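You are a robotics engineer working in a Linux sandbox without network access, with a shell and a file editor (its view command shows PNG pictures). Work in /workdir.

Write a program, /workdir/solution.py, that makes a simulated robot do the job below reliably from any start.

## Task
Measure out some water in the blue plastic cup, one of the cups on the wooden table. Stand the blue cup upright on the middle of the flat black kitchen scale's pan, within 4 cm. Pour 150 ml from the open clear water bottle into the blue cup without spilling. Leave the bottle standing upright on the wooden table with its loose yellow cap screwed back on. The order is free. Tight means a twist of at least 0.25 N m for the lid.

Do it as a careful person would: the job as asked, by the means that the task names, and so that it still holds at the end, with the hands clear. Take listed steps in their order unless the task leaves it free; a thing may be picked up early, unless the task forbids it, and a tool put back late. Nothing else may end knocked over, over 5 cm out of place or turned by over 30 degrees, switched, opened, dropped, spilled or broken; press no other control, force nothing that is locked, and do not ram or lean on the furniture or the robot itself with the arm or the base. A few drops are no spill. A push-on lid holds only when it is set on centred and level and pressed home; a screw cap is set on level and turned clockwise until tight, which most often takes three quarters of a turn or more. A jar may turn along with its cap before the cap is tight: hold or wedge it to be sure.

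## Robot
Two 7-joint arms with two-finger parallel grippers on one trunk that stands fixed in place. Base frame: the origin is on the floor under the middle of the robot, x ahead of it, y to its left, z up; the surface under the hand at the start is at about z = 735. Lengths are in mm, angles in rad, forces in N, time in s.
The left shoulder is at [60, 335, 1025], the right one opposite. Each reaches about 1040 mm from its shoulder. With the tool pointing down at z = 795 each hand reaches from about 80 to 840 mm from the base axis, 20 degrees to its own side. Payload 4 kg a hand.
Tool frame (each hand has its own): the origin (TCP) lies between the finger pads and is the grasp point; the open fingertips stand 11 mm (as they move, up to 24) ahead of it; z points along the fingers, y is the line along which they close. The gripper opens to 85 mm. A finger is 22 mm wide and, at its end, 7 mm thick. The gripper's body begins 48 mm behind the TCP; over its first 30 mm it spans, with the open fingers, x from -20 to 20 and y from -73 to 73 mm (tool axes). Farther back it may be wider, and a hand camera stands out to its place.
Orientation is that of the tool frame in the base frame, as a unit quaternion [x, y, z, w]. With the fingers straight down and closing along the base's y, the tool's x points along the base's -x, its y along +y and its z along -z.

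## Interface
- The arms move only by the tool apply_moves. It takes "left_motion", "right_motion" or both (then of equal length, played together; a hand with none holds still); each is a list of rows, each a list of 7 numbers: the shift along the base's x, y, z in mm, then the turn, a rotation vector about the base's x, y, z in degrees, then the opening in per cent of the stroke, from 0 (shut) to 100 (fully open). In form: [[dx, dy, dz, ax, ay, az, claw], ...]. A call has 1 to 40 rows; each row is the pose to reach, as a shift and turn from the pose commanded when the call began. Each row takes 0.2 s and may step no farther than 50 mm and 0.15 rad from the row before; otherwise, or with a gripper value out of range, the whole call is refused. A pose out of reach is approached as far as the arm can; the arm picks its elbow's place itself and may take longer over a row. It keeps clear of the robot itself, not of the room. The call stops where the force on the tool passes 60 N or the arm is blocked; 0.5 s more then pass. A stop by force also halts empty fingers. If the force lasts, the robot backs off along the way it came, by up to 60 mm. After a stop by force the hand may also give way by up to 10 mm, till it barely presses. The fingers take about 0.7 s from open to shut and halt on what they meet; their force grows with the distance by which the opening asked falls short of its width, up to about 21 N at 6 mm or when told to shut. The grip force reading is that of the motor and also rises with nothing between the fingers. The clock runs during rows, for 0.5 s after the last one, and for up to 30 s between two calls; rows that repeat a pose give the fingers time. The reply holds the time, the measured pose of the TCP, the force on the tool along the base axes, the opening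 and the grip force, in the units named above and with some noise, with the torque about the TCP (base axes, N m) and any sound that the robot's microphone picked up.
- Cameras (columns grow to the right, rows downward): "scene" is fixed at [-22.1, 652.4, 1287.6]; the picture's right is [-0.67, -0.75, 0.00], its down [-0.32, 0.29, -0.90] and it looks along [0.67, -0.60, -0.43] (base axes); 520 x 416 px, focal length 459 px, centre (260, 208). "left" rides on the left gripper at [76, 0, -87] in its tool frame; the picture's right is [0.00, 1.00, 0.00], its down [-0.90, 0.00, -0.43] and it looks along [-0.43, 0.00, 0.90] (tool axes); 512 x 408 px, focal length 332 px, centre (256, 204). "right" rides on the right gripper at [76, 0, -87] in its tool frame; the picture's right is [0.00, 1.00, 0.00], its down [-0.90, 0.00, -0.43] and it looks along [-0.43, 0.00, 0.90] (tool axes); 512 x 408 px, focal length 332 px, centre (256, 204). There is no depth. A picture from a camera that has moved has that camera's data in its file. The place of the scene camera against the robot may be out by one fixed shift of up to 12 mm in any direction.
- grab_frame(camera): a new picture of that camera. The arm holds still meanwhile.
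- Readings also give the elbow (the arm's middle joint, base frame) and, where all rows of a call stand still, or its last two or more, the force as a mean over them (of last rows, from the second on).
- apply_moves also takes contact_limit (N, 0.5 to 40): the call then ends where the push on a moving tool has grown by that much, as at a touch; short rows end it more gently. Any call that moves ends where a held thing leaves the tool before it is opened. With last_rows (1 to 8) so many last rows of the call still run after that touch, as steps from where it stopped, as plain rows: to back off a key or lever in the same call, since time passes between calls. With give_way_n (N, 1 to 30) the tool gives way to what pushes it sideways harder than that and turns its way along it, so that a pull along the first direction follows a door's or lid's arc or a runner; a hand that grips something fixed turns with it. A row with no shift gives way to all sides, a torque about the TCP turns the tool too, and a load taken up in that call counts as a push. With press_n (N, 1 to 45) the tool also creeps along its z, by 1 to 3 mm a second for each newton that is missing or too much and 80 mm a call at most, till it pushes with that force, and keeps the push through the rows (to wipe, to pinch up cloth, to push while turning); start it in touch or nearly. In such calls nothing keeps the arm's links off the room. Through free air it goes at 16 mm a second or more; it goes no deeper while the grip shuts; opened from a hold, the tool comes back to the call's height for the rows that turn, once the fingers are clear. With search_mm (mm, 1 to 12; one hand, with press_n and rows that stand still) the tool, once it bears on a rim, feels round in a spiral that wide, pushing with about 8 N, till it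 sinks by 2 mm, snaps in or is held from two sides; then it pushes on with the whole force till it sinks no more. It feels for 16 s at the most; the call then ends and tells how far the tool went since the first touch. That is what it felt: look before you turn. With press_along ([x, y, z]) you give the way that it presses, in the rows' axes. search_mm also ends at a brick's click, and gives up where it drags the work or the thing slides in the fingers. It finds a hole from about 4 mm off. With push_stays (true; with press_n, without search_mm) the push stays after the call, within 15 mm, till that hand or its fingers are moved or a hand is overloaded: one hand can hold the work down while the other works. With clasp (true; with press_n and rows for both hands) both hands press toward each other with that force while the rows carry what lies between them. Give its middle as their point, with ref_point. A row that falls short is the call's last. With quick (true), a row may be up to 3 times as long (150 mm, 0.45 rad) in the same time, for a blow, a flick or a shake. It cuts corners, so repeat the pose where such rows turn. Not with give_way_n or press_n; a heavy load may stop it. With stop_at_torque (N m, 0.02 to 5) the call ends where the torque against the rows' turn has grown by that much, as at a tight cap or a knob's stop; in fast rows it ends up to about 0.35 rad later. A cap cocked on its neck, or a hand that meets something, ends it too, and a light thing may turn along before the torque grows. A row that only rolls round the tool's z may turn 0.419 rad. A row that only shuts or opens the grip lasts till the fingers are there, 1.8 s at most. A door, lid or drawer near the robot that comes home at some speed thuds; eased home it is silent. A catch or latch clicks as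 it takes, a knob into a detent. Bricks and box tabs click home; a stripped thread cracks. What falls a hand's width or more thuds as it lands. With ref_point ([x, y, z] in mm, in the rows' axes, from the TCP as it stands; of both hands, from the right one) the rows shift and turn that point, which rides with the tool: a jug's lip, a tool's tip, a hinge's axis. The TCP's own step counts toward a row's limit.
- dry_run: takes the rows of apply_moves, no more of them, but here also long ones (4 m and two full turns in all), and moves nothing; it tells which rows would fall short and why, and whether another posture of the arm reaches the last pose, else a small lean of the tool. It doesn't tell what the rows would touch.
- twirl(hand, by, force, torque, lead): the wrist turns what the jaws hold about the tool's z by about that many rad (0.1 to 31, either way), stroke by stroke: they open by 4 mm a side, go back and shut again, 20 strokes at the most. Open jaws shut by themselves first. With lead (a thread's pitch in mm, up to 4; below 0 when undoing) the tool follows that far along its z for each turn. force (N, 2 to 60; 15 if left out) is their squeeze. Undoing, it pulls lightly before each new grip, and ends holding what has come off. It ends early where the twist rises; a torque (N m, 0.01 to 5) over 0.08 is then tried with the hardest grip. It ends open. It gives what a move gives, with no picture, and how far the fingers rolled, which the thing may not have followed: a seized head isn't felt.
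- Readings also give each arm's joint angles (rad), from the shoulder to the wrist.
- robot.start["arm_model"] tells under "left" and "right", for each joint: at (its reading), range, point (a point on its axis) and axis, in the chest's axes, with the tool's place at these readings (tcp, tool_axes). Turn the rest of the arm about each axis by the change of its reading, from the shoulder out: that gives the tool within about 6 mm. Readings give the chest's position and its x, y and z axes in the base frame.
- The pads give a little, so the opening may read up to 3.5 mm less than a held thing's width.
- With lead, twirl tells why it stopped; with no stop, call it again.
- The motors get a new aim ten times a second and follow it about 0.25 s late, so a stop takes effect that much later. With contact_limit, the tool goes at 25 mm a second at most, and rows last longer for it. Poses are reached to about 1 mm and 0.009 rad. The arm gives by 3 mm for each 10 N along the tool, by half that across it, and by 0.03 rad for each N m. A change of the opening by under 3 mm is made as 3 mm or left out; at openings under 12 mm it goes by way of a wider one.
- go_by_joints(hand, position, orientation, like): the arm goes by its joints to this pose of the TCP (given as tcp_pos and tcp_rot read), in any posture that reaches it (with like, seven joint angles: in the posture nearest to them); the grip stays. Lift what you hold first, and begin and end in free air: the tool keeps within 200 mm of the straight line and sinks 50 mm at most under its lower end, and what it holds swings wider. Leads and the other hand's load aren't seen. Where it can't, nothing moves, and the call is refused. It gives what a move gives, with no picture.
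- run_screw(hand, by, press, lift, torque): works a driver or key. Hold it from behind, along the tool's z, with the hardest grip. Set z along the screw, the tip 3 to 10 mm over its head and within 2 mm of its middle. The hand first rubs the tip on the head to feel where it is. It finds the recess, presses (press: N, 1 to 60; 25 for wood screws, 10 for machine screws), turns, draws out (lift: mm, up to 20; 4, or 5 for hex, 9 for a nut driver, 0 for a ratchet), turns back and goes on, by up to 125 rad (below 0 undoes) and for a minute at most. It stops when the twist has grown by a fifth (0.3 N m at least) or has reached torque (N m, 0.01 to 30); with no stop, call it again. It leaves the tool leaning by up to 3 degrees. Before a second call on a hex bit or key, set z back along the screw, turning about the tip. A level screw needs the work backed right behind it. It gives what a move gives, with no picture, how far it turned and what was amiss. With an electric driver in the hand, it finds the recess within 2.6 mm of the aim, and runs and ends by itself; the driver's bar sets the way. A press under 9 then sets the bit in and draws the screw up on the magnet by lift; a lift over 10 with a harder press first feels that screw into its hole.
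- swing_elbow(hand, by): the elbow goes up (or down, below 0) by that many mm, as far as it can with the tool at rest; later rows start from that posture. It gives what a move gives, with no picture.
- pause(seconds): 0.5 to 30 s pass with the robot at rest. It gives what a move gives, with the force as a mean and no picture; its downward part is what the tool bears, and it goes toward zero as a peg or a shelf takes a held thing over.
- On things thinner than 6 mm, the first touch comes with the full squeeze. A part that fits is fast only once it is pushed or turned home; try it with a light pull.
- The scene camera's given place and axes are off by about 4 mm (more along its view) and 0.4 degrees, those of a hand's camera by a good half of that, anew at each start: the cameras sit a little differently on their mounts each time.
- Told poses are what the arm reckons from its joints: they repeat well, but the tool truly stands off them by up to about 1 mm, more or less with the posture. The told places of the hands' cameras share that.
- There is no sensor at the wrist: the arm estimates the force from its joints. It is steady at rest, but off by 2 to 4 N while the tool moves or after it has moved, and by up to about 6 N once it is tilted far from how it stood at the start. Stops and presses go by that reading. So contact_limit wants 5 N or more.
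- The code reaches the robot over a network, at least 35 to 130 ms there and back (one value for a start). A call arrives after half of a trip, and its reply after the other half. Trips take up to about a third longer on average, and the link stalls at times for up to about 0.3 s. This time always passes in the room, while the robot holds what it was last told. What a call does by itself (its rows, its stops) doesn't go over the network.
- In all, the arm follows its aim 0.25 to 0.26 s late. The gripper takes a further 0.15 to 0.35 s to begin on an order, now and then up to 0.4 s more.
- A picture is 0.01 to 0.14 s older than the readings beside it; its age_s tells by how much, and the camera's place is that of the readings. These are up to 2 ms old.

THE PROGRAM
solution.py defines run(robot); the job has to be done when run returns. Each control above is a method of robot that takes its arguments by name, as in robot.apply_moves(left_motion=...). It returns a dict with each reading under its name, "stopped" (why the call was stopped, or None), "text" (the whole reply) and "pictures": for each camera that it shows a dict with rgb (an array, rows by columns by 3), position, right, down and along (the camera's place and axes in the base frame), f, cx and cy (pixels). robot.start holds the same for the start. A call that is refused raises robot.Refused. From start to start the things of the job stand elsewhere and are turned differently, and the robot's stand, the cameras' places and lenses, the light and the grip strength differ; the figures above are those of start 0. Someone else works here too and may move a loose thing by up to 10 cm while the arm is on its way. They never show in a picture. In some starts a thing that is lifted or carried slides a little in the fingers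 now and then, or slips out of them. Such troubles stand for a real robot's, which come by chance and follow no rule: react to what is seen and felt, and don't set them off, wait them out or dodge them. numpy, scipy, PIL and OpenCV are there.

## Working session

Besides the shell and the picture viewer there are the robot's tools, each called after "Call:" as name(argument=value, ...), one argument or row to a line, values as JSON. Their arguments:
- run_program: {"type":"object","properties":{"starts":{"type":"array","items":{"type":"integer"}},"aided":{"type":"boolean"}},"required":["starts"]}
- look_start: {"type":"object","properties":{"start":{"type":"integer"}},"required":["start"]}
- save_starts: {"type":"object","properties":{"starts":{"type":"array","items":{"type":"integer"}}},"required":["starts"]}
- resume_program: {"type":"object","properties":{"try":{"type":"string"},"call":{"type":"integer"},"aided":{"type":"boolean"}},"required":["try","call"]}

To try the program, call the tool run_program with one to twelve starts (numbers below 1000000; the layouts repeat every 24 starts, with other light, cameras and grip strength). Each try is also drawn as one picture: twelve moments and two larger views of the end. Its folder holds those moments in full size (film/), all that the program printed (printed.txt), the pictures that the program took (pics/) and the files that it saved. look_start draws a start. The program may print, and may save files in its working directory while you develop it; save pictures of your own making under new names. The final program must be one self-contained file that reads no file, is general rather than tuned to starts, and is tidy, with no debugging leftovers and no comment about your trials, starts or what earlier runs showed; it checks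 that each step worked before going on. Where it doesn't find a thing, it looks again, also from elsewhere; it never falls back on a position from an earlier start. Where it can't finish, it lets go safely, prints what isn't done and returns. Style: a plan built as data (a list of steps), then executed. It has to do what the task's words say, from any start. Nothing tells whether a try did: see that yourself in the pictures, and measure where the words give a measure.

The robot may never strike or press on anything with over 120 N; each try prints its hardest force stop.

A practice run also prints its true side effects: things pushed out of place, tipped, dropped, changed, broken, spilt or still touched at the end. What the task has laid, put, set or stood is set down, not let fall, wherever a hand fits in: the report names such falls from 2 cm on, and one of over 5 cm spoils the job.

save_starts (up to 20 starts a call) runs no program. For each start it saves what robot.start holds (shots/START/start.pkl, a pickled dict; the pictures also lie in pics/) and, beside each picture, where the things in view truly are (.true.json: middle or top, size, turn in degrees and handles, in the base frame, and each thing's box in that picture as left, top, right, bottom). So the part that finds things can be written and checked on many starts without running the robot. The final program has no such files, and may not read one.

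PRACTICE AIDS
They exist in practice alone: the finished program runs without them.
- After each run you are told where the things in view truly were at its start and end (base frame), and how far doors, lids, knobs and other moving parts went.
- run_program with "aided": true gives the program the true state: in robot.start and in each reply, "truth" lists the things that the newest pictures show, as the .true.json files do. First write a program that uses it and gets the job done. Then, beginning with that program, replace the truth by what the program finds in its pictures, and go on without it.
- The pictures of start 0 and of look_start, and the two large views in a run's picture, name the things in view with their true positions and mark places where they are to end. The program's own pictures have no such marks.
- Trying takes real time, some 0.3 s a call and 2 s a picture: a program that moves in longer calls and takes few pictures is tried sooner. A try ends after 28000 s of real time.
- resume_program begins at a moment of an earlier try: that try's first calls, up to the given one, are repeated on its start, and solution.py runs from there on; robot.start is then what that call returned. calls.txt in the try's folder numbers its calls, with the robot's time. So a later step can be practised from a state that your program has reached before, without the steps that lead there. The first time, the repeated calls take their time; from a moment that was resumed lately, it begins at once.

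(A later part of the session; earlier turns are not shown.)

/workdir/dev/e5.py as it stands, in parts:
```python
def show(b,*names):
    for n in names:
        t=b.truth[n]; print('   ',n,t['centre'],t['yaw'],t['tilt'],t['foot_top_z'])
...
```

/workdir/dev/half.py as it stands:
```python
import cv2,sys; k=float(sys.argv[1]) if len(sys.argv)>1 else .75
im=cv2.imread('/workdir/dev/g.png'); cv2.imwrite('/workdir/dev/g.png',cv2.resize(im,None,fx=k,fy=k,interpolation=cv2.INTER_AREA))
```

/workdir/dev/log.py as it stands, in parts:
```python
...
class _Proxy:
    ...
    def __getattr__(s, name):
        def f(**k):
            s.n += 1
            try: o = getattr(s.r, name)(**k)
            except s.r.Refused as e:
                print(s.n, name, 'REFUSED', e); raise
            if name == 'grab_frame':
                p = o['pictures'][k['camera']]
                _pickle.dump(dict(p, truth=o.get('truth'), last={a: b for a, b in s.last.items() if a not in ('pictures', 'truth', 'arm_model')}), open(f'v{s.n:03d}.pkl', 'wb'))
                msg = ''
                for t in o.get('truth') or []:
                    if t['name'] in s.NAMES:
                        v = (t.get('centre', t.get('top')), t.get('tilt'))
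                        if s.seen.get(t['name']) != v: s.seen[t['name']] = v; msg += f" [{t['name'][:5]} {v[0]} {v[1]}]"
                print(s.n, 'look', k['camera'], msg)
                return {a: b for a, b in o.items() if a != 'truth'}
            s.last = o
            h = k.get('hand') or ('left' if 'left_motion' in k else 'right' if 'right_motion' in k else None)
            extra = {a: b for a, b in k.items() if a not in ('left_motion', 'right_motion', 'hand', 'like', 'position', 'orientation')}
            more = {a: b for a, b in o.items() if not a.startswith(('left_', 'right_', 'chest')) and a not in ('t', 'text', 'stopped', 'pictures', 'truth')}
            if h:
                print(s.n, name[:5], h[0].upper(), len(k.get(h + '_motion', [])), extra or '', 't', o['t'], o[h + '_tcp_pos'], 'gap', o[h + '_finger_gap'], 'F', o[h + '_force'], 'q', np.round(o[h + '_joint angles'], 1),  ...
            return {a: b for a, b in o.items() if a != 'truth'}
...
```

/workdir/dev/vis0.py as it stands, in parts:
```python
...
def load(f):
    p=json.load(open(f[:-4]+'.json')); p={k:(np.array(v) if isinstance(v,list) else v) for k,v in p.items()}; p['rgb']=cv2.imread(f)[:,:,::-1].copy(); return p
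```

Call:
run_program(
  starts=[0,1],
  aided=true,
)

```text
start 0: the program crashed; ended at 18 s after 5 calls; force stops 0; side effects: none; picture: runs/010_start0/film.png
truly, at the start (base frame, mm): blue plastic cup middle [861.0, 275.0, 795.0], turned 162.0 degrees; kitchen scale pan top [838.0, -20.0, 753.0], turned -90.0 degrees; water bottle middle [523.0, 6.0, 841.0], turned -110.0 degrees; wooden table extension top [764.0, -160.0, 735.0], turned -90.0 degrees; round file middle [484.0, -214.0, 747.0], turned -78.0 degrees; angle bracket middle [500.0, 110.0, 750.0], turned -65.0 degrees; lid middle [600.0, 70.0, 741.0], turned -90.0 degrees
truly, at the end (base frame, mm): blue plastic cup middle [861.0, 275.0, 795.0], turned 162.0 degrees; kitchen scale pan top [838.0, -20.0, 753.0], turned -90.0 degrees; water bottle middle [523.0, 6.0, 841.0], turned -110.0 degrees; wooden table extension top [764.0, -160.0, 735.0], turned -90.0 degrees; round file middle [484.0, -214.0, 747.0], turned -78.0 degrees; cup marked SCREWS middle [540.0, -430.0, 795.0], turned -90.0 degrees; angle bracket middle [500.0, 110.0, 750.0], turned -65.0 degrees; cup marked SPARE middle [710.0, 150.0, 795.0], turned -90.0 degrees; lid middle [600.0, 70.0, 741.0], turned -90.0 degrees; sponge middle [720.0, -180.0, 751.0]; circuit board middle [710.0, -350.0, 741.0], turned -90.0 degrees; kitchen scale tare button middle [734.0, -75.0, 754.0], slid to -0.0 (shut 0.0, open 2.0)
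truly, parts that move: kitchen scale tare button slides from 0 (shut) to 2 (open) mm: -0 at the start, -0 to -0 on the way, -0 at the end
== raise the hands
1 apply L 4  t 1.4 [329.4, 230.5, 1170.6] gap 85.3 F [0.3, 0.1, -1.1] q [-0.1 -0.1 -0.4  1.5 -0.   1.7  2.8] e [  34  334 1445]  {"left joints allow a turn about the tool's z of": [0.175, -5.934]}
2 go_by R 0  t 7.5 [500.1, -219.9, 1079.6] gap 85.3 F [2.2, 1.9, -2.6] q [-1.4  0.7 -1.7  2.1  0.1  0.4  0.8] e [  95 -589 1355]  
3 go_by L 0  t 16.9 [499.6, 119.9, 1130.1] gap 85.3 F [-1.1, 2.1, 1.3] q [ 0.6  0.1  0.1  1.7  0.1  0.9 -0.2] e [  81  322 1445]  
== find the things
4 apply L 1  t 17.8 [500.3, 120.5, 1124.7] gap 85.3 F [-1.3, 1.3, 2.0] q [ 0.6  0.1  0.1  1.7  0.1  0.9 -0.2] e [  83  321 1445]  {"left joints allow a turn about the tool's z of": [3.142, -2.793]}
5 look left  [blue  [861.0, 275.0, 795.0] 0] [kitch [838.0, -20.0, 753.0] None] [water [523.0, 6.0, 841.0] 0] [lid [600.0, 70.0, 741.0] 0]
Traceback (most recent call last):
  File "solution.py", line 1188, in run
    _run(_Proxy(robot))
    ~~~~^^^^^^^^^^^^^^^
  File "solution.py", line 1137, in run
    step.action(job)
    ~~~~~~~~~~~^^^^^
  File "solution.py", line 658, in survey
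    keep("cap", find_cap(view, middle, 400), lambda xy: apart(xy, view.eye))
                ~~~~~~~~^^^^^^^^^^^^^^^^^^^
  File "solution.py", line 325, in find_cap
    solid = chart[int(row), int(column)] > 0.25
            ~~~~~^^^^^^^^^^^^^^^^^^^^^^^
IndexError: index 911 is out of bounds for axis 0 with size 881

start 1: the program ran to its end; ended at 291 s after 200 calls; force stops 0; side effects: none; picture: runs/010_start1/film.png
truly, at the start (base frame, mm): blue plastic cup middle [957.0, 177.0, 795.0], turned 139.0 degrees; kitchen scale pan top [788.0, -70.0, 753.0], turned -90.0 degrees; water bottle middle [542.0, 108.0, 841.0], turned 132.0 degrees; wooden table extension top [714.0, -210.0, 735.0], turned -90.0 degrees; round file middle [434.0, -264.0, 747.0], turned -78.0 degrees; lid middle [550.0, 20.0, 741.0], turned -90.0 degrees; angle bracket middle [450.0, 60.0, 750.0], turned -65.0 degrees; enable button middle [505.0, 524.0, 853.0], slid to -0.0 (shut 0.0, open 4.0)
truly, at the end (base frame, mm): blue plastic cup middle [789.0, -84.0, 813.0], turned 99.0 degrees; kitchen scale pan top [788.0, -70.0, 753.0], turned -90.0 degrees; water bottle middle [480.0, -122.0, 841.0], turned 178.0 degrees; wooden table extension top [714.0, -210.0, 735.0], turned -90.0 degrees; lid middle [480.0, -122.0, 945.0], turned 14.0 degrees; cup marked SPARE middle [660.0, 100.0, 795.0], turned -90.0 degrees; cup marked SCREWS middle [490.0, -480.0, 795.0], turned -90.0 degrees; kitchen scale tare button middle [684.0, -125.0, 754.0], slid to -0.0 (shut 0.0, open 2.0); kitchen scale middle [770.0, -70.0, 744.0], turned -90.0 degrees; round file middle [434.0, -264.0, 747.0], turned -78.0 degrees; sponge middle [670.0, -230.0, 751.0]; circuit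 board middle [660.0, -400.0, 741.0], turned -90.0 degrees; angle bracket middle [450.0, 60.0, 750.0], turned -65.0 degrees
truly, parts that move: enable button slides from 0 (shut) to 4 (open) mm: -0 at the start, -0 to -0 on the way, -0 at the end; kitchen scale tare button slides from 0 (shut) to 2 (open) mm: -0 at the start, -0 to -0 on the way, -0 at the end; station power switch turns from -10 (shut) to 10 (open) degrees: -10 at the start, -10 to -10 on the way, -10 at the end; temperature dial turns from 0 (shut) to 270 (open) degrees: 0 at the start, 0 to 0 on the way, 0 at the end
y as much as was asked; the commanded pose now lies on the row's line, as far along as the tool got {"left joints allow a turn about the tool's z of": [4.363, -1.92], 'stopped in row 7 (left hand)': "the force on the tool changed by as much as was asked; the commanded pose now lies on the row's line, as far along as the tool got"}
== screw the cap tight
186 twirl L 0 {'by': 12, 'force': 15, 'torque': 0.45, 'lead': 3.0} t 268.1 [481.2, -120.8, 964.7] gap 47.2 F [-0.2, 0.5, -2.2] q [ 0.6  0.9 -0.7  0.9  0.6  1.5 -0.5] e [ 345  162 1285] the twist at the wrist rose to the torque asked for {'fingers rolled': 4.677, 'strokes': 4}
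== take the hands away
187 apply L 4  t 269.5 [481.6, -120.3, 1027.4] gap 60.4 F [-0.4, -1.6, -2.2] q [ 0.6  0.9 -0.7  0.7  0.5  1.7 -0.4] e [ 331  152 1293]  {"left joints allow a turn about the tool's z of": [3.665, -2.793]}
188 apply R 2  t 270.9 [479.8, -122.8, 816.0] gap 85.2 F [-1.7, 1.8, -0.2] q [-0.4  1.1 -0.3  2.2  1.4 -1.   0.2] e [ 398 -479 1225]  {"right joints allow a turn about the tool's z of": [3.316, -2.967]}
189 apply R 17  t 274.9 [439.2, -232.6, 1006.0] gap 85.2 F [-0.4, 3.7, -0.2] q [-0.7  0.5 -0.2  2.2  1.9 -1.3 -0.5] e [ 210 -458 1396]  {"right joints allow a turn about the tool's z of": [2.618, -4.538]}
190 apply R 10  t 277.5 [519.8, -320.3, 1125.2] gap 85.2 F [-1.2, 0.2, -1.0] q [-0.1  0.1  0.2  1.6  2.6 -1.2 -1.9] e [ 113 -341 1442]  {"right joints allow a turn about the tool's z of": [1.047, -5.061]}
== check the result
191 apply L 10  t 280.1 [426.1, -62.0, 1124.6] gap 85.2 F [2.0, -1.0, -2.2] q [-0.1  0.2 -1.1  1.7  0.4  0.6 -0.3] e [ 135  346 1439]  {"left joints allow a turn about the tool's z of": [4.014, -2.967]}
192 look left  [water [480.0, -122.0, 841.0] 0] [lid [480.0, -122.0, 945.0] 0]
193 apply L 10  t 284.6 [623.7, 3.3, 959.8] gap 85.2 F [2.7, 0.6, -1.9] q [ 1.   0.7  0.8  2.1  0.4 -0.8 -0.7] e [ 203   96 1344]  {"left joints allow a turn about the tool's z of": [6.109, -6.109]}
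194 look left 
195 apply L 1  t 285.6 [624.7, 4.1, 960.2] gap 85.2 F [2.6, 1.1, -1.9] q [ 1.1  0.7  0.8  2.1  0.4 -0.8 -0.7] e [ 201   97 1345]  {"left joints allow a turn about the tool's z of": [6.109, -6.109]}
196 look left 
197 look left 
199 look left 
The cap is on the bottle and the cup holds 147 g of water.
200 apply L 7  t 290.7 [677.1, -9.0, 1125.7] gap 85.2 F [3.0, 2.4, -3.0] q [ 0.   0.6 -1.   1.2  0.8  0.9 -0.5] e [ 308  335 1365]  {"left joints allow a turn about the tool's z of": [3.665, -3.491]}
cpu 15.6
```

```bash
cd /workdir/dev; sed -i "s/if not a.startswith(('left_', 'right_', 'chest'))/if not a.startswith(('left', 'right', 'chest', 'stopped'))/; s/o\['stopped'\] or '', more/(o['stopped'] or '')[:90], more/" log.py; sed 's/{"[a-z]* joints allow.*//' ../runs/010_start1/printed.txt | cut -c1-190
```

```text
== raise the hands
1 apply L 3  t 1.2 [329.1, 230.4, 1169.8] gap 85.2 F [0.5, -0.7, -0.7] q [ 0.  -0.1 -0.3  1.5 -0.   1.7  2.8] e [  34  336 1445]  
2 go_by R 0  t 7.0 [499.9, -220.0, 1079.4] gap 85.2 F [-1.8, 2.2, 0.2] q [-1.4  0.7 -1.7  2.1  0.1  0.4  0.8] e [  94 -588 1356]  
3 go_by L 0  t 16.4 [499.9, 119.7, 1130.1] gap 85.2 F [1.8, 1.3, -0.9] q [ 0.5  0.1  0.   1.7  0.1  0.9 -0.2] e [  83  324 1445]  
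== find the things
4 apply L 1  t 17.1 [499.5, 120.4, 1124.7] gap 85.2 F [1.6, 1.1, -0.1] q [ 0.5  0.1  0.   1.7  0.1  0.9 -0.2] e [  83  324 1445]  
5 look left  [blue  [957.0, 177.0, 795.0] 0] [kitch [788.0, -70.0, 753.0] None] [water [542.0, 108.0, 841.0] 0] [lid [550.0, 20.0, 741.0] 0]
6 apply R 6  t 20.6 [520.0, -318.8, 1125.9] gap 85.2 F [-0.4, 0.3, -1.4] q [-1.3  0.5 -1.5  1.6  0.2  1.1  0.6] e [ 107 -507 1404]  
7 look right 
8 apply L 5  t 23.5 [620.4, 129.4, 1125.0] gap 85.2 F [1.5, 2.6, -0.4] q [ 0.7  0.2  0.2  1.7  0.4  0.6 -0.6] e [ 133  281 1436]  
9 look left 
10 apply L 7  t 26.8 [560.4, -29.4, 1124.8] gap 85.2 F [2.7, 0.2, -1.5] q [ 0.6  0.3 -0.   1.4  0.1  0.8 -0.2] e [ 167  258 1425]  
11 look left 
12 apply L 8  t 30.3 [719.5, 60.0, 1124.9] gap 85.2 F [2.5, 1.5, 0.2] q [ 0.8  0.5  0.3  1.3  0.4  0.6 -0.8] e [ 208  195 1395]  
13 look left 
14 apply L 9  t 34.4 [699.5, 230.1, 1125.4] gap 85.2 F [1.9, 0.6, -1.3] q [-0.7  0.6 -1.   1.4  0.1  0.7  0.6] e [ 237  478 1377]  
15 look left 
16 apply L 10  t 38.4 [560.9, 249.8, 1125.4] gap 85.2 F [2.7, 1.5, 0.3] q [-0.2  0.1 -0.5  1.8  0.4  0.7 -0.6] e [  78  340 1445]  
17 look left 
18 apply R 1  t 40.5 [519.6, -320.5, 1124.8] gap 85.2 F [0.1, 0.0, -0.9] q [-1.3  0.5 -1.5  1.6  0.2  1.1  0.6] e [ 105 -505 1405]  
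== pick up the blue cup
19 apply L 16  t 44.4 [922.3, 122.9, 953.9] gap 38.0 F [2.3, 3.0, 0.0] q [ 0.3  1.1 -0.3  0.7  1.   0.7 -0.8] e [ 418  231 1222]  
20 apply L 1  t 45.2 [923.7, 125.0, 955.5] gap 38.0 F [3.8, 3.3, 0.7] q [ 0.3  1.1 -0.3  0.8  1.   0.7 -0.8] e [ 418  234 1224]  
21 look left 
22 apply L 4  t 46.8 [947.3, 127.0, 894.0] gap 38.0 F [1.4, 2.4, -0.4] q [ 0.3  1.2 -0.3  0.7  1.   0.7 -0.8] e [ 440  225 1173]  
23 look left 
24 apply L 3  t 48.2 [957.4, 130.2, 852.6] gap 38.0 F [2.8, 2.6, 1.0] q [ 0.3  1.3 -0.2  0.6  1.   0.6 -0.8] e [ 449  222 1142]  
25 look left 
26 apply L 2  t 50.2 [958.2, 130.8, 853.7] gap 10.8 F [3.3, 2.9, 2.6] q [ 0.3  1.3 -0.2  0.6  1.   0.6 -0.8] e [ 450  221 1139]  
27 apply L 4  t 51.6 [957.5, 130.4, 886.6] gap 10.0 F [0.7, 2.1, -0.1] q [ 0.3  1.3 -0.3  0.6  1.   0.7 -0.8] e [ 446  225 1155]  
== stand the cup on the scale
28 apply L 20  t 56.2 [768.0, -110.7, 887.7] gap 10.0 F [0.4, 2.0, -1.2] q [ 0.6  1.  -0.1  1.2  1.4  0.3 -1.2] e [ 352  144 1264]  
29 apply L 5 {'contact_limit': 6} t 57.9 [768.1, -111.4, 877.8] gap 10.0 F [1.8, -0.3, 1.7] q [ 0.6  1.  -0.1  1.2  1.4  0.3 -1.3] e [ 352  137 1259] stopped in row 5 (left hand): the force 
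30 apply L 2  t 59.3 [768.0, -110.8, 877.0] gap 37.6 F [3.1, -1.0, 0.3] q [ 0.6  1.  -0.1  1.2  1.4  0.3 -1.3] e [ 351  137 1259]  
31 apply L 7  t 61.3 [731.3, -97.0, 973.3] gap 37.6 F [1.0, 2.4, -0.7] q [ 0.5  0.8 -0.2  1.3  1.2  0.4 -1. ] e [ 318  183 1324]  
== weigh the empty cup
32 apply L 6  t 64.6 [625.6, 4.6, 960.0] gap 85.2 F [2.1, 2.3, -0.7] q [-0.   0.8 -0.8  2.1  2.7  0.8 -2.4] e [ 352  350 1328]  
33 look left  [blue  [789.0, -84.0, 813.0] 0]
34 apply L 1  t 65.5 [625.4, 4.5, 959.5] gap 85.2 F [1.7, 3.0, -0.3] q [-0.   0.8 -0.8  2.1  2.7  0.8 -2.4] e [ 352  349 1328]  
35 look left 
36 look left 
38 look left 
== pick up the bottle
39 apply L 10  t 71.0 [469.2, 142.2, 1125.2] gap 85.2 F [1.4, -1.0, 1.0] q [-0.8  0.7 -2.1  1.9  1.2  1.2 -1. ] e [ 229  537 1350]  
40 look left 
41 apply R 16  t 76.8 [432.2, 65.6, 985.1] gap 85.2 F [-1.8, 0.5, -0.4] q [ 0.8  0.6 -0.6  2.3 -1.  -1.3  0.5] e [ 234 -161 1368]  
42 apply R 1  t 77.6 [432.2, 65.6, 985.0] gap 85.2 F [-1.7, 0.7, -0.7] q [ 0.8  0.6 -0.6  2.3 -1.  -1.3  0.5] e [ 235 -161 1368]  
43 look left 
44 apply R 5  t 79.3 [432.4, 64.3, 904.9] gap 85.2 F [-1.7, 0.8, 0.6] q [ 0.8  0.9 -0.5  2.3 -0.9 -1.5  0.3] e [ 277  -94 1297]  
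45 look left 
46 apply R 4  t 80.9 [441.7, 69.1, 840.1] gap 85.2 F [-1.2, 1.2, 0.0] q [ 0.9  1.1 -0.5  2.2 -0.8 -1.6  0.2] e [ 301  -52 1228]  
47 look left 
48 apply R 4  t 82.4 [489.1, 85.5, 825.2] gap 85.2 F [-1.5, 0.6, 1.1] q [ 0.8  1.1 -0.4  2.1 -0.7 -1.5  0.3] e [ 321  -65 1223]  
49 look left 
50 apply R 4  t 83.9 [542.6, 105.9, 814.8] gap 85.2 F [-1.2, 0.1, 1.7] q [ 0.7  1.1 -0.4  2.  -0.7 -1.3  0.3] e [ 342  -82 1215]  
51 look left 
52 apply R 2  t 86.1 [542.5, 106.1, 815.3] gap 59.6 F [-1.4, 1.3, 4.7] q [ 0.7  1.1 -0.4  2.  -0.6 -1.3  0.3] e [ 341  -82 1215]  
53 apply R 6  t 87.9 [542.5, 105.1, 875.2] gap 59.6 F [-1.3, 0.3, -3.3] q [ 0.7  1.  -0.4  2.  -0.7 -1.3  0.4] e [ 321 -110 1270]  
== pour the water
54 apply R 27  t 93.9 [797.7, -214.1, 874.4] gap 59.6 F [-1.1, 1.8, -2.0] q [ 0.1  1.  -0.2  1.8 -0.2 -0.9  0.2] e [ 402 -308 1269]  
55 apply L 10  t 96.6 [625.1, 4.1, 960.2] gap 85.2 F [0.3, 1.1, 0.1] q [-0.3  1.1 -1.3  2.1  2.5  1.1 -1.8] e [ 425  435 1206]  
56 look left  [water [798.0, -214.0, 900.0] 0]
58 look left 
59 look left 
60 apply R 15  t 101.7 [797.2, -213.5, 874.6] gap 59.6 F [-1.7, -0.4, -2.5] q [ 0.5  1.   0.2  1.8 -0.6 -0.9  0.9] e [ 382 -163 1238]  
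61 apply R 1  t 102.5 [797.2, -217.6, 872.1] gap 59.6 F [-1.2, -0.5, -2.6] q [ 0.5  1.   0.2  1.8 -0.6 -0.9  0.9] e [ 381 -159 1236]  
62 look left  [water [797.0, -198.0, 890.0] 48]
      tilt 47.5 g 13 flow 0.0
63 apply R 1  t 103.4 [797.9, -220.0, 870.7] gap 59.6 F [-0.2, 0.0, -2.4] q [ 0.5  1.1  0.2  1.8 -0.6 -1.   0.9] e [ 383 -155 1230]  
64 look left  [water [797.0, -200.0, 888.0] 50]
      tilt 50.0 g 13 flow 0.0
65 apply R 1  t 104.3 [797.9, -222.9, 869.8] gap 59.6 F [-0.3, -0.3, -2.1] q [ 0.5  1.1  0.3  1.8 -0.6 -1.   1. ] e [ 382 -148 1225]  
66 look left  [water [797.0, -202.0, 886.0] 53]
      tilt 52.5 g 13 flow 0.0
67 apply R 1  t 105.2 [798.4, -224.9, 867.8] gap 59.6 F [-1.3, -1.5, -1.8] q [ 0.5  1.1  0.3  1.7 -0.6 -1.   1. ] e [ 384 -143 1218]  
68 look left  [water [797.0, -204.0, 882.0] 55]
      tilt 55.0 g 13 flow 0.0
69 apply R 1  t 106.0 [798.3, -229.7, 866.9] gap 59.6 F [-0.7, -0.3, -2.7] q [ 0.5  1.1  0.3  1.8 -0.6 -1.   1. ] e [ 383 -140 1216]  
70 look left  [water [797.0, -208.0, 881.0] 58]
      tilt 57.5 g 13 flow 0.0
71 apply R 1  t 107.0 [798.4, -230.4, 869.4] gap 59.6 F [-0.3, -0.2, -2.7] q [ 0.6  1.1  0.3  1.7 -0.7 -1.   1. ] e [ 382 -134 1212]  
72 look left  [water [797.0, -208.0, 882.0] 60]
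      tilt 60.0 g 13 flow 0.0
73 apply R 1  t 107.9 [798.9, -232.9, 871.1] gap 59.6 F [0.5, -0.7, -3.9] q [ 0.6  1.1  0.3  1.7 -0.7 -1.   1.1] e [ 381 -128 1207]  
74 look left  [water [798.0, -210.0, 883.0] 63]
      tilt 62.5 g 13 flow 0.0
75 apply R 1  t 108.8 [798.9, -234.5, 875.4] gap 59.6 F [0.1, -0.6, -2.1] q [ 0.6  1.1  0.3  1.7 -0.7 -1.   1.1] e [ 380 -129 1209]  
76 look left  [water [798.0, -211.0, 886.0] 65]
      tilt 65.0 g 13 flow 0.0
77 apply R 1  t 109.7 [799.3, -236.4, 876.4] gap 59.6 F [-1.8, 0.2, -2.7] q [ 0.6  1.1  0.4  1.7 -0.7 -1.   1.1] e [ 380 -125 1206]  
78 look left  [water [798.0, -213.0, 886.0] 68]
      tilt 67.5 g 13 flow 0.0
79 apply R 1  t 110.5 [798.9, -237.6, 880.1] gap 59.6 F [-0.5, -0.1, -0.9] q [ 0.6  1.1  0.4  1.7 -0.7 -1.   1.2] e [ 379 -121 1203]  
80 look left  [water [797.0, -213.0, 889.0] 70]
      tilt 70.0 g 13 flow 0.0
81 apply R 1  t 111.4 [800.0, -238.4, 885.8] gap 59.6 F [0.6, 0.4, -0.5] q [ 0.6  1.1  0.4  1.7 -0.7 -1.   1.2] e [ 376 -117 1202]  
82 look left  [water [798.0, -214.0, 893.0] 73]
      tilt 72.5 g 13 flow 0.0
83 apply R 1  t 112.3 [798.5, -239.7, 887.1] gap 59.6 F [0.2, 0.3, -1.6] q [ 0.6  1.1  0.4  1.7 -0.7 -1.   1.2] e [ 375 -110 1197]  
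84 look left  [water [797.0, -215.0, 893.0] 75]
      tilt 75.0 g 13 flow 0.0
85 apply R 1  t 113.2 [799.9, -239.5, 889.9] gap 59.6 F [0.6, -1.5, -1.4] q [ 0.6  1.1  0.4  1.7 -0.7 -1.   1.3] e [ 374 -108 1196]  
86 look left  [water [798.0, -215.0, 895.0] 77]
      tilt 77.5 g 13 flow 0.0
87 apply R 1  t 114.2 [799.2, -241.2, 896.0] gap 59.6 F [-0.1, 0.2, -1.7] q [ 0.6  1.1  0.4  1.7 -0.7 -1.   1.3] e [ 371 -103 1195]  
88 look left  [water [798.0, -216.0, 900.0] 80]
      tilt 80.0 g 13 flow 0.0
89 apply R 1  t 115.0 [799.7, -240.3, 900.5] gap 59.6 F [-0.8, 0.9, -0.6] q [ 0.7  1.2  0.5  1.7 -0.8 -1.   1.3] e [ 369  -98 1193]  
90 look left  [water [798.0, -215.0, 904.0] 83]
      tilt 82.5 g 13 flow 0.0
91 apply R 1  t 115.9 [799.5, -241.0, 906.2] gap 59.6 F [-0.6, 0.8, -3.2] q [ 0.7  1.2  0.5  1.7 -0.8 -1.   1.4] e [ 366  -95 1192]  
92 look left  [water [798.0, -215.0, 908.0] 85]
      tilt 85.0 g 13 flow 0.0
93 apply R 1  t 116.8 [799.4, -240.3, 911.6] gap 59.6 F [-1.2, 0.6, -3.1] q [ 0.7  1.2  0.5  1.7 -0.8 -1.   1.4] e [ 364  -92 1191]  
94 look left  [water [798.0, -215.0, 913.0] 88]
      tilt 87.5 g 25 flow 0.0
95 apply R 1  t 117.7 [799.2, -238.8, 913.9] gap 59.6 F [-0.9, 1.3, -2.2] q [ 0.7  1.2  0.5  1.7 -0.8 -1.   1.4] e [ 363  -89 1190]  
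96 look left  [water [798.0, -213.0, 915.0] 88]
      tilt 88.1 g 47 flow 13.3
97 apply R 1  t 118.6 [799.3, -241.0, 913.3] gap 59.6 F [-0.3, 0.9, -1.8] q [ 0.7  1.2  0.5  1.7 -0.8 -1.   1.4] e [ 363  -91 1192]  
98 look left  [water [798.0, -215.0, 914.0] 88]
      tilt 87.9 g 63 flow 24.4
99 apply R 1  t 119.5 [799.5, -239.4, 913.7] gap 59.6 F [-0.1, 0.3, -1.4] q [ 0.7  1.2  0.5  1.7 -0.8 -1.   1.4] e [ 363  -90 1191]  
100 look left  [water [798.0, -214.0, 914.0] 88]
      tilt 88.1 g 72 flow 17.8
101 apply R 1  t 120.4 [799.8, -238.7, 916.0] gap 59.6 F [0.2, 0.1, -1.9] q [ 0.7  1.2  0.5  1.7 -0.8 -1.   1.4] e [ 361  -88 1192]  
102 look left  [water [798.0, -213.0, 917.0] 89]
      tilt 89.0 g 83 flow 10.0
103 apply R 1  t 121.3 [798.6, -239.9, 917.0] gap 59.6 F [0.0, -0.1, -0.7] q [ 0.7  1.2  0.5  1.7 -0.8 -1.1  1.4] e [ 362  -86 1188]  
104 look left  [water [797.0, -214.0, 917.0] 90]
      tilt 89.7 g 95 flow 12.2
105 apply R 1  t 122.2 [799.7, -239.6, 919.0] gap 59.6 F [-0.2, -1.0, 0.0] q [ 0.7  1.2  0.5  1.7 -0.8 -1.   1.4] e [ 361  -88 1192]  
106 look left  [water [798.0, -214.0, 919.0] 90]
      tilt 90.4 g 108 flow 13.3
107 apply R 1  t 123.1 [800.1, -239.3, 920.5] gap 59.6 F [-1.3, -1.4, -0.3] q [ 0.7  1.2  0.5  1.7 -0.8 -1.   1.4] e [ 360  -85 1189]  
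108 look left  [water [799.0, -214.0, 920.0] 91]
      tilt 90.9 g 120 flow 14.4
109 apply R 1  t 124.0 [798.6, -239.3, 921.9] gap 59.6 F [-1.3, -1.6, -1.3] q [ 0.7  1.2  0.5  1.7 -0.8 -1.   1.4] e [ 359  -85 1191]  
110 look left  [water [797.0, -214.0, 921.0] 91]
      tilt 91.5 g 134 flow 13.3
111 apply R 1  t 124.9 [799.6, -238.2, 921.3] gap 59.6 F [-0.5, -1.0, 0.3] q [ 0.7  1.2  0.5  1.7 -0.8 -1.   1.5] e [ 359  -82 1187]  
112 look left  [water [798.0, -213.0, 920.0] 92]
      tilt 91.5 g 143 flow 15.6
113 apply R 1  t 125.8 [799.0, -239.3, 920.3] gap 59.6 F [-0.1, 0.3, -1.7] q [ 0.7  1.2  0.5  1.7 -0.8 -1.1  1.4] e [ 360  -84 1188]  
114 look left  [water [798.0, -214.0, 921.0] 92]
      tilt 91.5 g 152 flow 10.0
115 apply R 1  t 126.7 [799.3, -239.1, 921.4] gap 59.6 F [0.1, -0.4, -1.0] q [ 0.7  1.2  0.5  1.7 -0.8 -1.   1.4] e [ 359  -85 1190]  
116 look left  [water [798.0, -214.0, 921.0] 91]
      tilt 91.1 g 157 flow 10.0
117 apply R 1  t 127.6 [799.2, -239.0, 920.9] gap 59.6 F [0.1, -0.3, -1.4] q [ 0.7  1.2  0.5  1.7 -0.8 -1.   1.4] e [ 359  -86 1191]  
118 look left  [water [798.0, -213.0, 920.0] 91]
      tilt 91.0 g 161 flow 5.6
119 apply R 2  t 128.7 [799.5, -241.2, 892.6] gap 59.6 F [-1.1, -1.3, -0.2] q [ 0.6  1.2  0.4  1.7 -0.7 -1.   1.3] e [ 371 -101 1191]  
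120 look left  [water [798.0, -216.0, 897.0] 80]
122 look left  [water [798.0, -215.0, 898.0] 80]
147 g of water are in the cup
123 apply R 27  t 135.9 [797.7, -214.0, 875.2] gap 59.6 F [-0.5, 0.4, -0.4] q [ 0.1  1.  -0.2  1.8 -0.2 -0.9  0.2] e [ 402 -307 1268]  
== stand the bottle on the table
124 apply L 11  t 138.9 [424.4, -59.5, 1125.2] gap 85.2 F [2.4, 0.0, -0.5] q [-0.2  0.7 -1.8  1.7  1.2  1.1 -0.9] e [ 311  401 1355]  
125 apply R 20  t 143.5 [479.0, -122.7, 874.9] gap 59.6 F [-1.4, 1.9, -3.5] q [-0.4  0.9 -0.3  2.2  1.4 -1.   0. ] e [ 359 -465 1288]  
126 apply R 18 {'contact_limit': 6} t 147.5 [479.6, -122.4, 815.5] gap 59.6 F [-3.1, 2.5, -0.5] q [-0.4  1.1 -0.3  2.2  1.4 -1.   0.2] e [ 399 -478 1225] stopped in row 17 (right hand): the 
127 apply R 2  t 148.9 [479.6, -122.4, 815.5] gap 74.8 F [-2.9, 2.6, -0.6] q [-0.4  1.1 -0.3  2.2  1.4 -1.   0.2] e [ 399 -478 1225]  
128 apply R 2  t 150.8 [479.6, -122.7, 815.9] gap 59.6 F [-2.7, 2.5, -0.9] q [-0.4  1.1 -0.3  2.2  1.4 -1.   0.2] e [ 399 -479 1226]  
129 look left  [water [480.0, -122.0, 842.0] 0]
== pick up the cap
130 apply L 6  t 152.7 [439.8, 91.1, 1125.1] gap 85.2 F [1.5, -1.4, 0.3] q [-0.7  0.7 -2.1  1.9  1.2  1.2 -1. ] e [ 252  514 1351]  
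131 look left 
132 apply L 9  t 155.2 [419.7, 1.2, 1124.3] gap 85.2 F [2.3, 2.7, -1.3] q [ 0.3  0.4 -1.2  1.6  1.1  1.5 -1.8] e [ 229  287 1408]  
133 look left  [water [480.0, -122.0, 841.0] 0]
134 apply L 18  t 159.6 [512.6, 146.2, 1125.2] gap 85.2 F [2.8, -1.4, -1.1] q [-0.7  1.2 -2.2  1.6  1.   1.4  0.1] e [ 346  585 1200]  
135 look left  [water [480.0, -122.0, 842.0] 0]
136 apply L 15  t 163.3 [549.1, 17.7, 894.7] gap 60.4 F [1.3, -1.0, -0.4] q [ 0.1  1.1 -1.3  1.2  1.1  1.5 -0.9] e [ 436  309 1214]  
137 apply L 1  t 164.1 [550.3, 18.0, 895.6] gap 60.4 F [1.0, -0.2, -1.0] q [ 0.1  1.1 -1.3  1.2  1.1  1.5 -0.9] e [ 437  311 1211]  
138 look left  [water [480.0, -122.0, 841.0] 0]
139 apply L 5  t 165.8 [551.8, 19.0, 828.5] gap 60.4 F [0.4, 0.3, -0.4] q [ 0.1  1.2 -1.3  1.3  1.1  1.4 -0.9] e [ 451  314 1179]  
140 look left  [water [480.0, -122.0, 842.0] 0]
141 apply L 3  t 167.2 [551.8, 19.1, 789.7] gap 60.4 F [0.2, 0.9, 0.3] q [ 0.1  1.3 -1.2  1.3  1.2  1.4 -1. ] e [ 459  314 1158]  
142 look left  [water [480.0, -122.0, 841.0] 0]
143 apply L 7  t 169.5 [552.2, 18.4, 895.8] gap 60.4 F [0.1, 0.7, -2.8] q [ 0.1  1.1 -1.3  1.2  1.1  1.5 -0.9] e [ 436  309 1213]  
Could not pick up the cap: the thing was lost from sight on the way in
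== pick up the cap
144 apply L 8  t 171.8 [552.2, 17.4, 1027.0] gap 60.4 F [-0.3, 1.7, -0.9] q [ 0.2  1.  -1.4  0.9  1.   1.8 -0.7] e [ 403  283 1264]  
145 apply L 10  t 174.4 [438.6, 91.6, 1123.9] gap 85.2 F [3.0, 0.4, 0.7] q [-0.7  0.7 -2.1  1.9  1.1  1.1 -1. ] e [ 241  514 1358]  
146 look left  [water [480.0, -122.0, 842.0] 0]
147 apply L 9  t 177.0 [417.7, 0.8, 1126.3] gap 85.2 F [2.9, 1.9, -1.2] q [ 0.3  0.4 -1.2  1.6  1.1  1.5 -1.8] e [ 223  287 1410]  
148 look left 
149 apply L 18  t 181.3 [512.1, 144.2, 1123.9] gap 85.2 F [2.2, 0.8, -1.0] q [-0.7  1.1 -2.1  1.6  1.   1.4  0.1] e [ 341  585 1208]  
150 look left 
151 apply L 15  t 185.1 [549.4, 18.1, 894.9] gap 60.4 F [2.0, 0.3, -0.4] q [ 0.1  1.1 -1.3  1.2  1.   1.5 -0.9] e [ 433  312 1218]  
152 apply L 1  t 185.8 [550.1, 18.7, 895.1] gap 60.4 F [1.1, 0.1, -1.4] q [ 0.1  1.1 -1.3  1.2  1.   1.5 -0.9] e [ 434  309 1217]  
153 look left  [water [480.0, -122.0, 841.0] 0]
154 apply L 4  t 187.4 [551.6, 18.7, 828.8] gap 60.4 F [-1.0, 1.3, -0.4] q [ 0.1  1.2 -1.2  1.2  1.1  1.4 -0.9] e [ 449  311 1184]  
155 look left  [water [480.0, -122.0, 842.0] 0]
156 apply L 3  t 188.8 [551.5, 18.7, 789.6] gap 60.4 F [1.3, 0.6, -1.0] q [ 0.1  1.2 -1.2  1.3  1.1  1.3 -0.9] e [ 455  311 1168]  
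157 look left 
158 apply L 7  t 191.0 [551.9, 18.8, 895.4] gap 60.4 F [0.5, 1.1, -1.6] q [ 0.1  1.1 -1.3  1.2  1.   1.5 -0.9] e [ 434  312 1217]  
Could not pick up the cap: the thing was lost from sight on the way in
== pick up the cap
159 apply L 8  t 193.2 [551.7, 19.1, 1027.7] gap 60.4 F [-0.4, -0.9, -2.5] q [ 0.2  1.  -1.3  0.9  1.   1.8 -0.7] e [ 400  288 1269]  
160 apply L 10  t 195.9 [438.6, 90.3, 1124.5] gap 85.2 F [2.4, -0.6, -0.5] q [-0.8  0.6 -2.1  1.9  1.1  1.1 -1. ] e [ 226  509 1367]  
161 look left 
162 apply L 9  t 198.7 [418.9, 0.9, 1124.6] gap 85.2 F [3.2, 1.4, -0.9] q [ 0.3  0.4 -1.2  1.6  1.1  1.5 -1.7] e [ 218  287 1413]  
163 look left 
164 apply L 18  t 203.0 [511.2, 145.2, 1125.4] gap 85.2 F [1.0, -1.4, -0.9] q [-0.7  1.1 -2.1  1.6  0.9  1.3  0.1] e [ 333  587 1216]  
165 look left 
166 apply L 15  t 206.8 [549.0, 18.0, 894.8] gap 60.4 F [1.0, -0.2, -0.1] q [ 0.1  1.1 -1.3  1.2  1.   1.5 -0.9] e [ 430  307 1224]  
167 apply L 1  t 207.6 [550.4, 18.4, 894.7] gap 60.4 F [1.0, 0.2, -0.3] q [ 0.1  1.1 -1.3  1.2  1.   1.5 -0.8] e [ 430  307 1224]  
168 look left 
169 apply L 4  t 209.2 [551.4, 18.4, 828.5] gap 60.4 F [0.2, 0.3, -1.3] q [ 0.1  1.2 -1.2  1.3  1.1  1.4 -0.9] e [ 445  309 1193]  
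170 look left 
171 apply L 3  t 210.5 [551.4, 19.1, 790.3] gap 60.4 F [2.4, 1.4, -1.6] q [ 0.1  1.2 -1.2  1.3  1.1  1.3 -0.9] e [ 452  309 1176]  
172 look left 
173 apply L 2  t 211.7 [551.5, 18.4, 760.1] gap 60.4 F [1.5, -2.0, -1.1] q [ 0.1  1.3 -1.2  1.3  1.1  1.3 -0.9] e [ 459  305 1155]  
174 look left 
175 apply L 2  t 213.5 [551.7, 18.7, 760.6] gap 31.2 F [1.6, -1.8, -0.8] q [ 0.1  1.3 -1.2  1.3  1.1  1.3 -0.9] e [ 459  306 1156]  
176 apply L 16  t 217.3 [551.7, 18.9, 1019.9] gap 31.2 F [0.7, -0.5, -1.6] q [ 0.2  1.  -1.3  0.9  0.9  1.7 -0.7] e [ 398  286 1272]  
== set the cap on the bottle
177 apply L 7  t 219.3 [481.3, -123.4, 1019.5] gap 31.2 F [1.0, -1.6, -0.3] q [ 0.5  1.  -1.3  0.7  1.   1.8 -0.4] e [ 375  161 1248]  
178 apply L 20  t 223.8 [482.6, -122.8, 1020.0] gap 31.2 F [0.9, 1.0, -0.8] q [ 0.5  1.1 -1.4  0.7  1.1  1.9  1.2] e [ 383  158 1232]  
179 look left  [lid [484.0, -122.0, 1001.0] 0]
180 apply L 20  t 228.6 [482.4, -123.5, 1020.2] gap 31.2 F [-1.3, -0.7, -1.5] q [ 0.5  1.  -1.3  0.7  1.   1.8 -0.4] e [ 375  161 1247]  
181 apply L 20  t 233.1 [481.9, -122.9, 1020.0] gap 31.2 F [1.3, 1.0, -2.3] q [ 0.5  1.  -1.1  0.7  0.9  1.8 -1.9] e [ 363  164 1265]  
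182 look left  [lid [480.0, -125.0, 1001.0] 1]
      neck [ 480.3 -121.2] camera [ 2.2  0.6 -0. ] in hand [ 1.  -0.2 -0. ]
183 apply L 10  t 235.8 [481.0, -121.0, 984.4] gap 31.2 F [0.0, 0.8, -0.5] q [ 0.5  1.  -1.2  0.8  0.9  1.7 -1.2] e [ 381  174 1248]  
184 apply L 1  t 236.6 [482.2, -121.5, 981.2] gap 31.2 F [-0.2, -0.2, -0.5] q [ 0.5  1.  -1.2  0.8  0.9  1.7 -1.2] e [ 382  170 1244]  
185 apply L 7 {'contact_limit': 6} t 238.6 [482.3, -121.5, 967.0] gap 31.2 F [-1.1, -0.5, 0.2] q [ 0.5  1.  -1.2  0.8  0.9  1.7 -1.2] e [ 386  175 1242] stopped in row 7 (left hand): the for
== screw the cap tight
186 twirl L 0 {'by': 12, 'force': 15, 'torque': 0.45, 'lead': 3.0} t 268.1 [481.2, -120.8, 964.7] gap 47.2 F [-0.2, 0.5, -2.2] q [ 0.6  0.9 -0.7  0.9  0.6  1.5 -0.5] e [ 345  162 1285] the t
== take the hands away
187 apply L 4  t 269.5 [481.6, -120.3, 1027.4] gap 60.4 F [-0.4, -1.6, -2.2] q [ 0.6  0.9 -0.7  0.7  0.5  1.7 -0.4] e [ 331  152 1293]  
188 apply R 2  t 270.9 [479.8, -122.8, 816.0] gap 85.2 F [-1.7, 1.8, -0.2] q [-0.4  1.1 -0.3  2.2  1.4 -1.   0.2] e [ 398 -479 1225]  
189 apply R 17  t 274.9 [439.2, -232.6, 1006.0] gap 85.2 F [-0.4, 3.7, -0.2] q [-0.7  0.5 -0.2  2.2  1.9 -1.3 -0.5] e [ 210 -458 1396]  
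190 apply R 10  t 277.5 [519.8, -320.3, 1125.2] gap 85.2 F [-1.2, 0.2, -1.0] q [-0.1  0.1  0.2  1.6  2.6 -1.2 -1.9] e [ 113 -341 1442]  
== check the result
191 apply L 10  t 280.1 [426.1, -62.0, 1124.6] gap 85.2 F [2.0, -1.0, -2.2] q [-0.1  0.2 -1.1  1.7  0.4  0.6 -0.3] e [ 135  346 1439]  
192 look left  [water [480.0, -122.0, 841.0] 0] [lid [480.0, -122.0, 945.0] 0]
193 apply L 10  t 284.6 [623.7, 3.3, 959.8] gap 85.2 F [2.7, 0.6, -1.9] q [ 1.   0.7  0.8  2.1  0.4 -0.8 -0.7] e [ 203   96 1344]  
194 look left 
195 apply L 1  t 285.6 [624.7, 4.1, 960.2] gap 85.2 F [2.6, 1.1, -1.9] q [ 1.1  0.7  0.8  2.1  0.4 -0.8 -0.7] e [ 201   97 1345]  
196 look left 
197 look left 
199 look left 
The cap is on the bottle and the cup holds 147 g of water.
200 apply L 7  t 290.7 [677.1, -9.0, 1125.7] gap 85.2 F [3.0, 2.4, -3.0] q [ 0.   0.6 -1.   1.2  0.8  0.9 -0.5] e [ 308  335 1365]  
cpu 15.6
```

View /workdir/runs/010_start1/film.png

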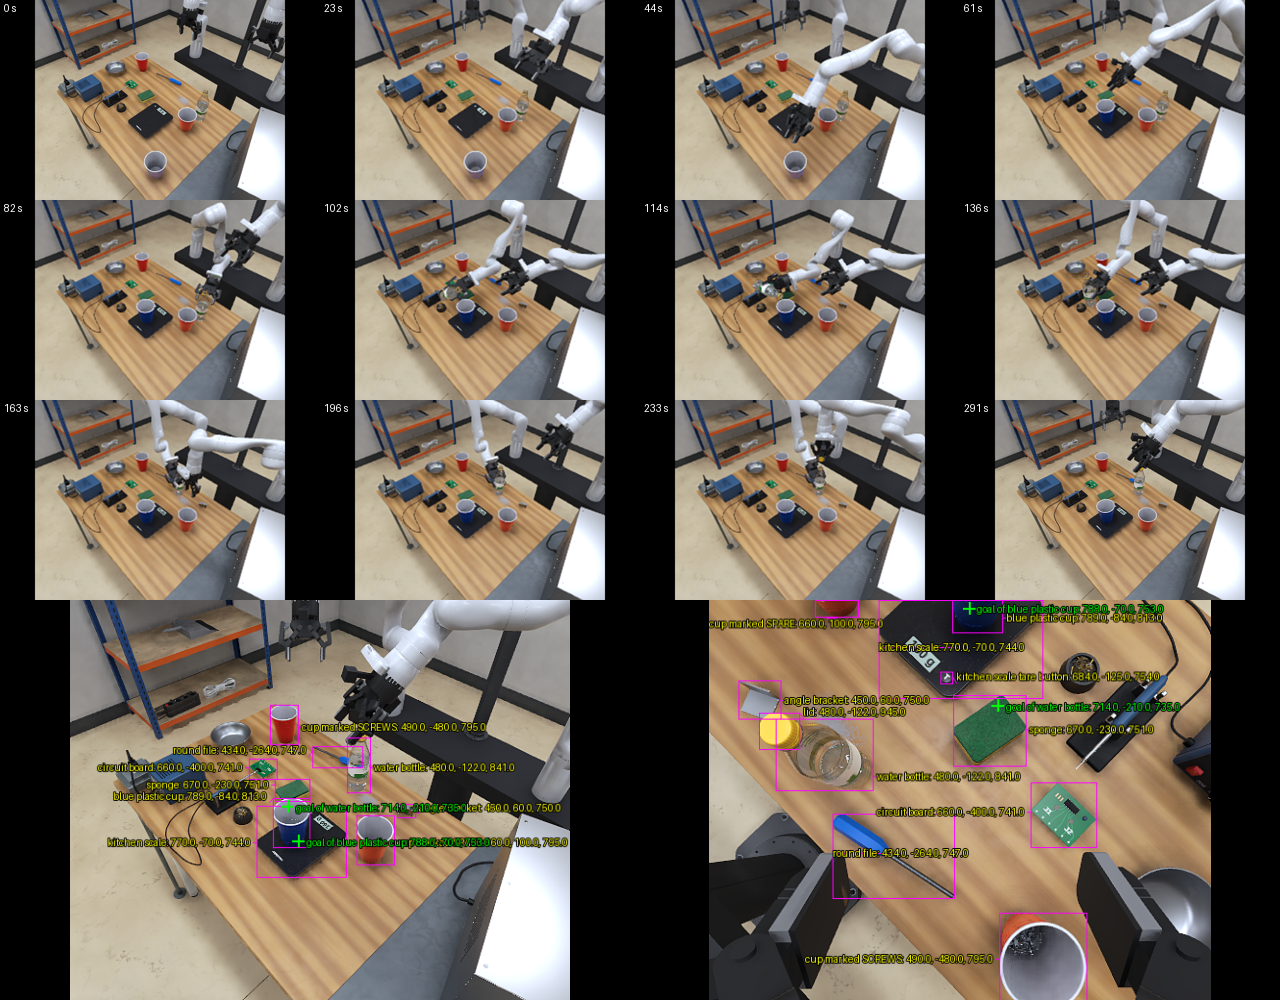

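```bash
cd /workdir/dev; cat > show.py <<'EOF'
import sys,pickle,cv2,numpy as np,glob
# show.py run cols scale n...
run=glob.glob(f'/workdir/runs/{sys.argv[1]}*')[0]; cols=int(sys.argv[2]); k=float(sys.argv[3]); ims=[]
for n in sys.argv[4:]:
    im=pickle.load(open(f'{run}/v{int(n):03d}.pkl','rb'))['rgb'][:,:,::-1].copy(); o=np.zeros((416,520,3),np.uint8); im=im[:416,:520]; o[:im.shape[0],:im.shape[1]]=im
    cv2.putText(o,n,(5,18),0,0.7,(0,255,0),2); ims.append(o)
while len(ims)%cols: ims.append(np.zeros_like(ims[0]))
im=np.vstack([np.hstack(ims[i:i+cols]) for i in range(0,len(ims),cols)])
cv2.imwrite('/workdir/dev/g.png',cv2.resize(im,None,fx=k,fy=k,interpolation=cv2.INTER_AREA))
EOF
python3 show.py 010_start1 3 0.85 5 9 11 131 133 135 140 142 174
```

```text
(no output)
```

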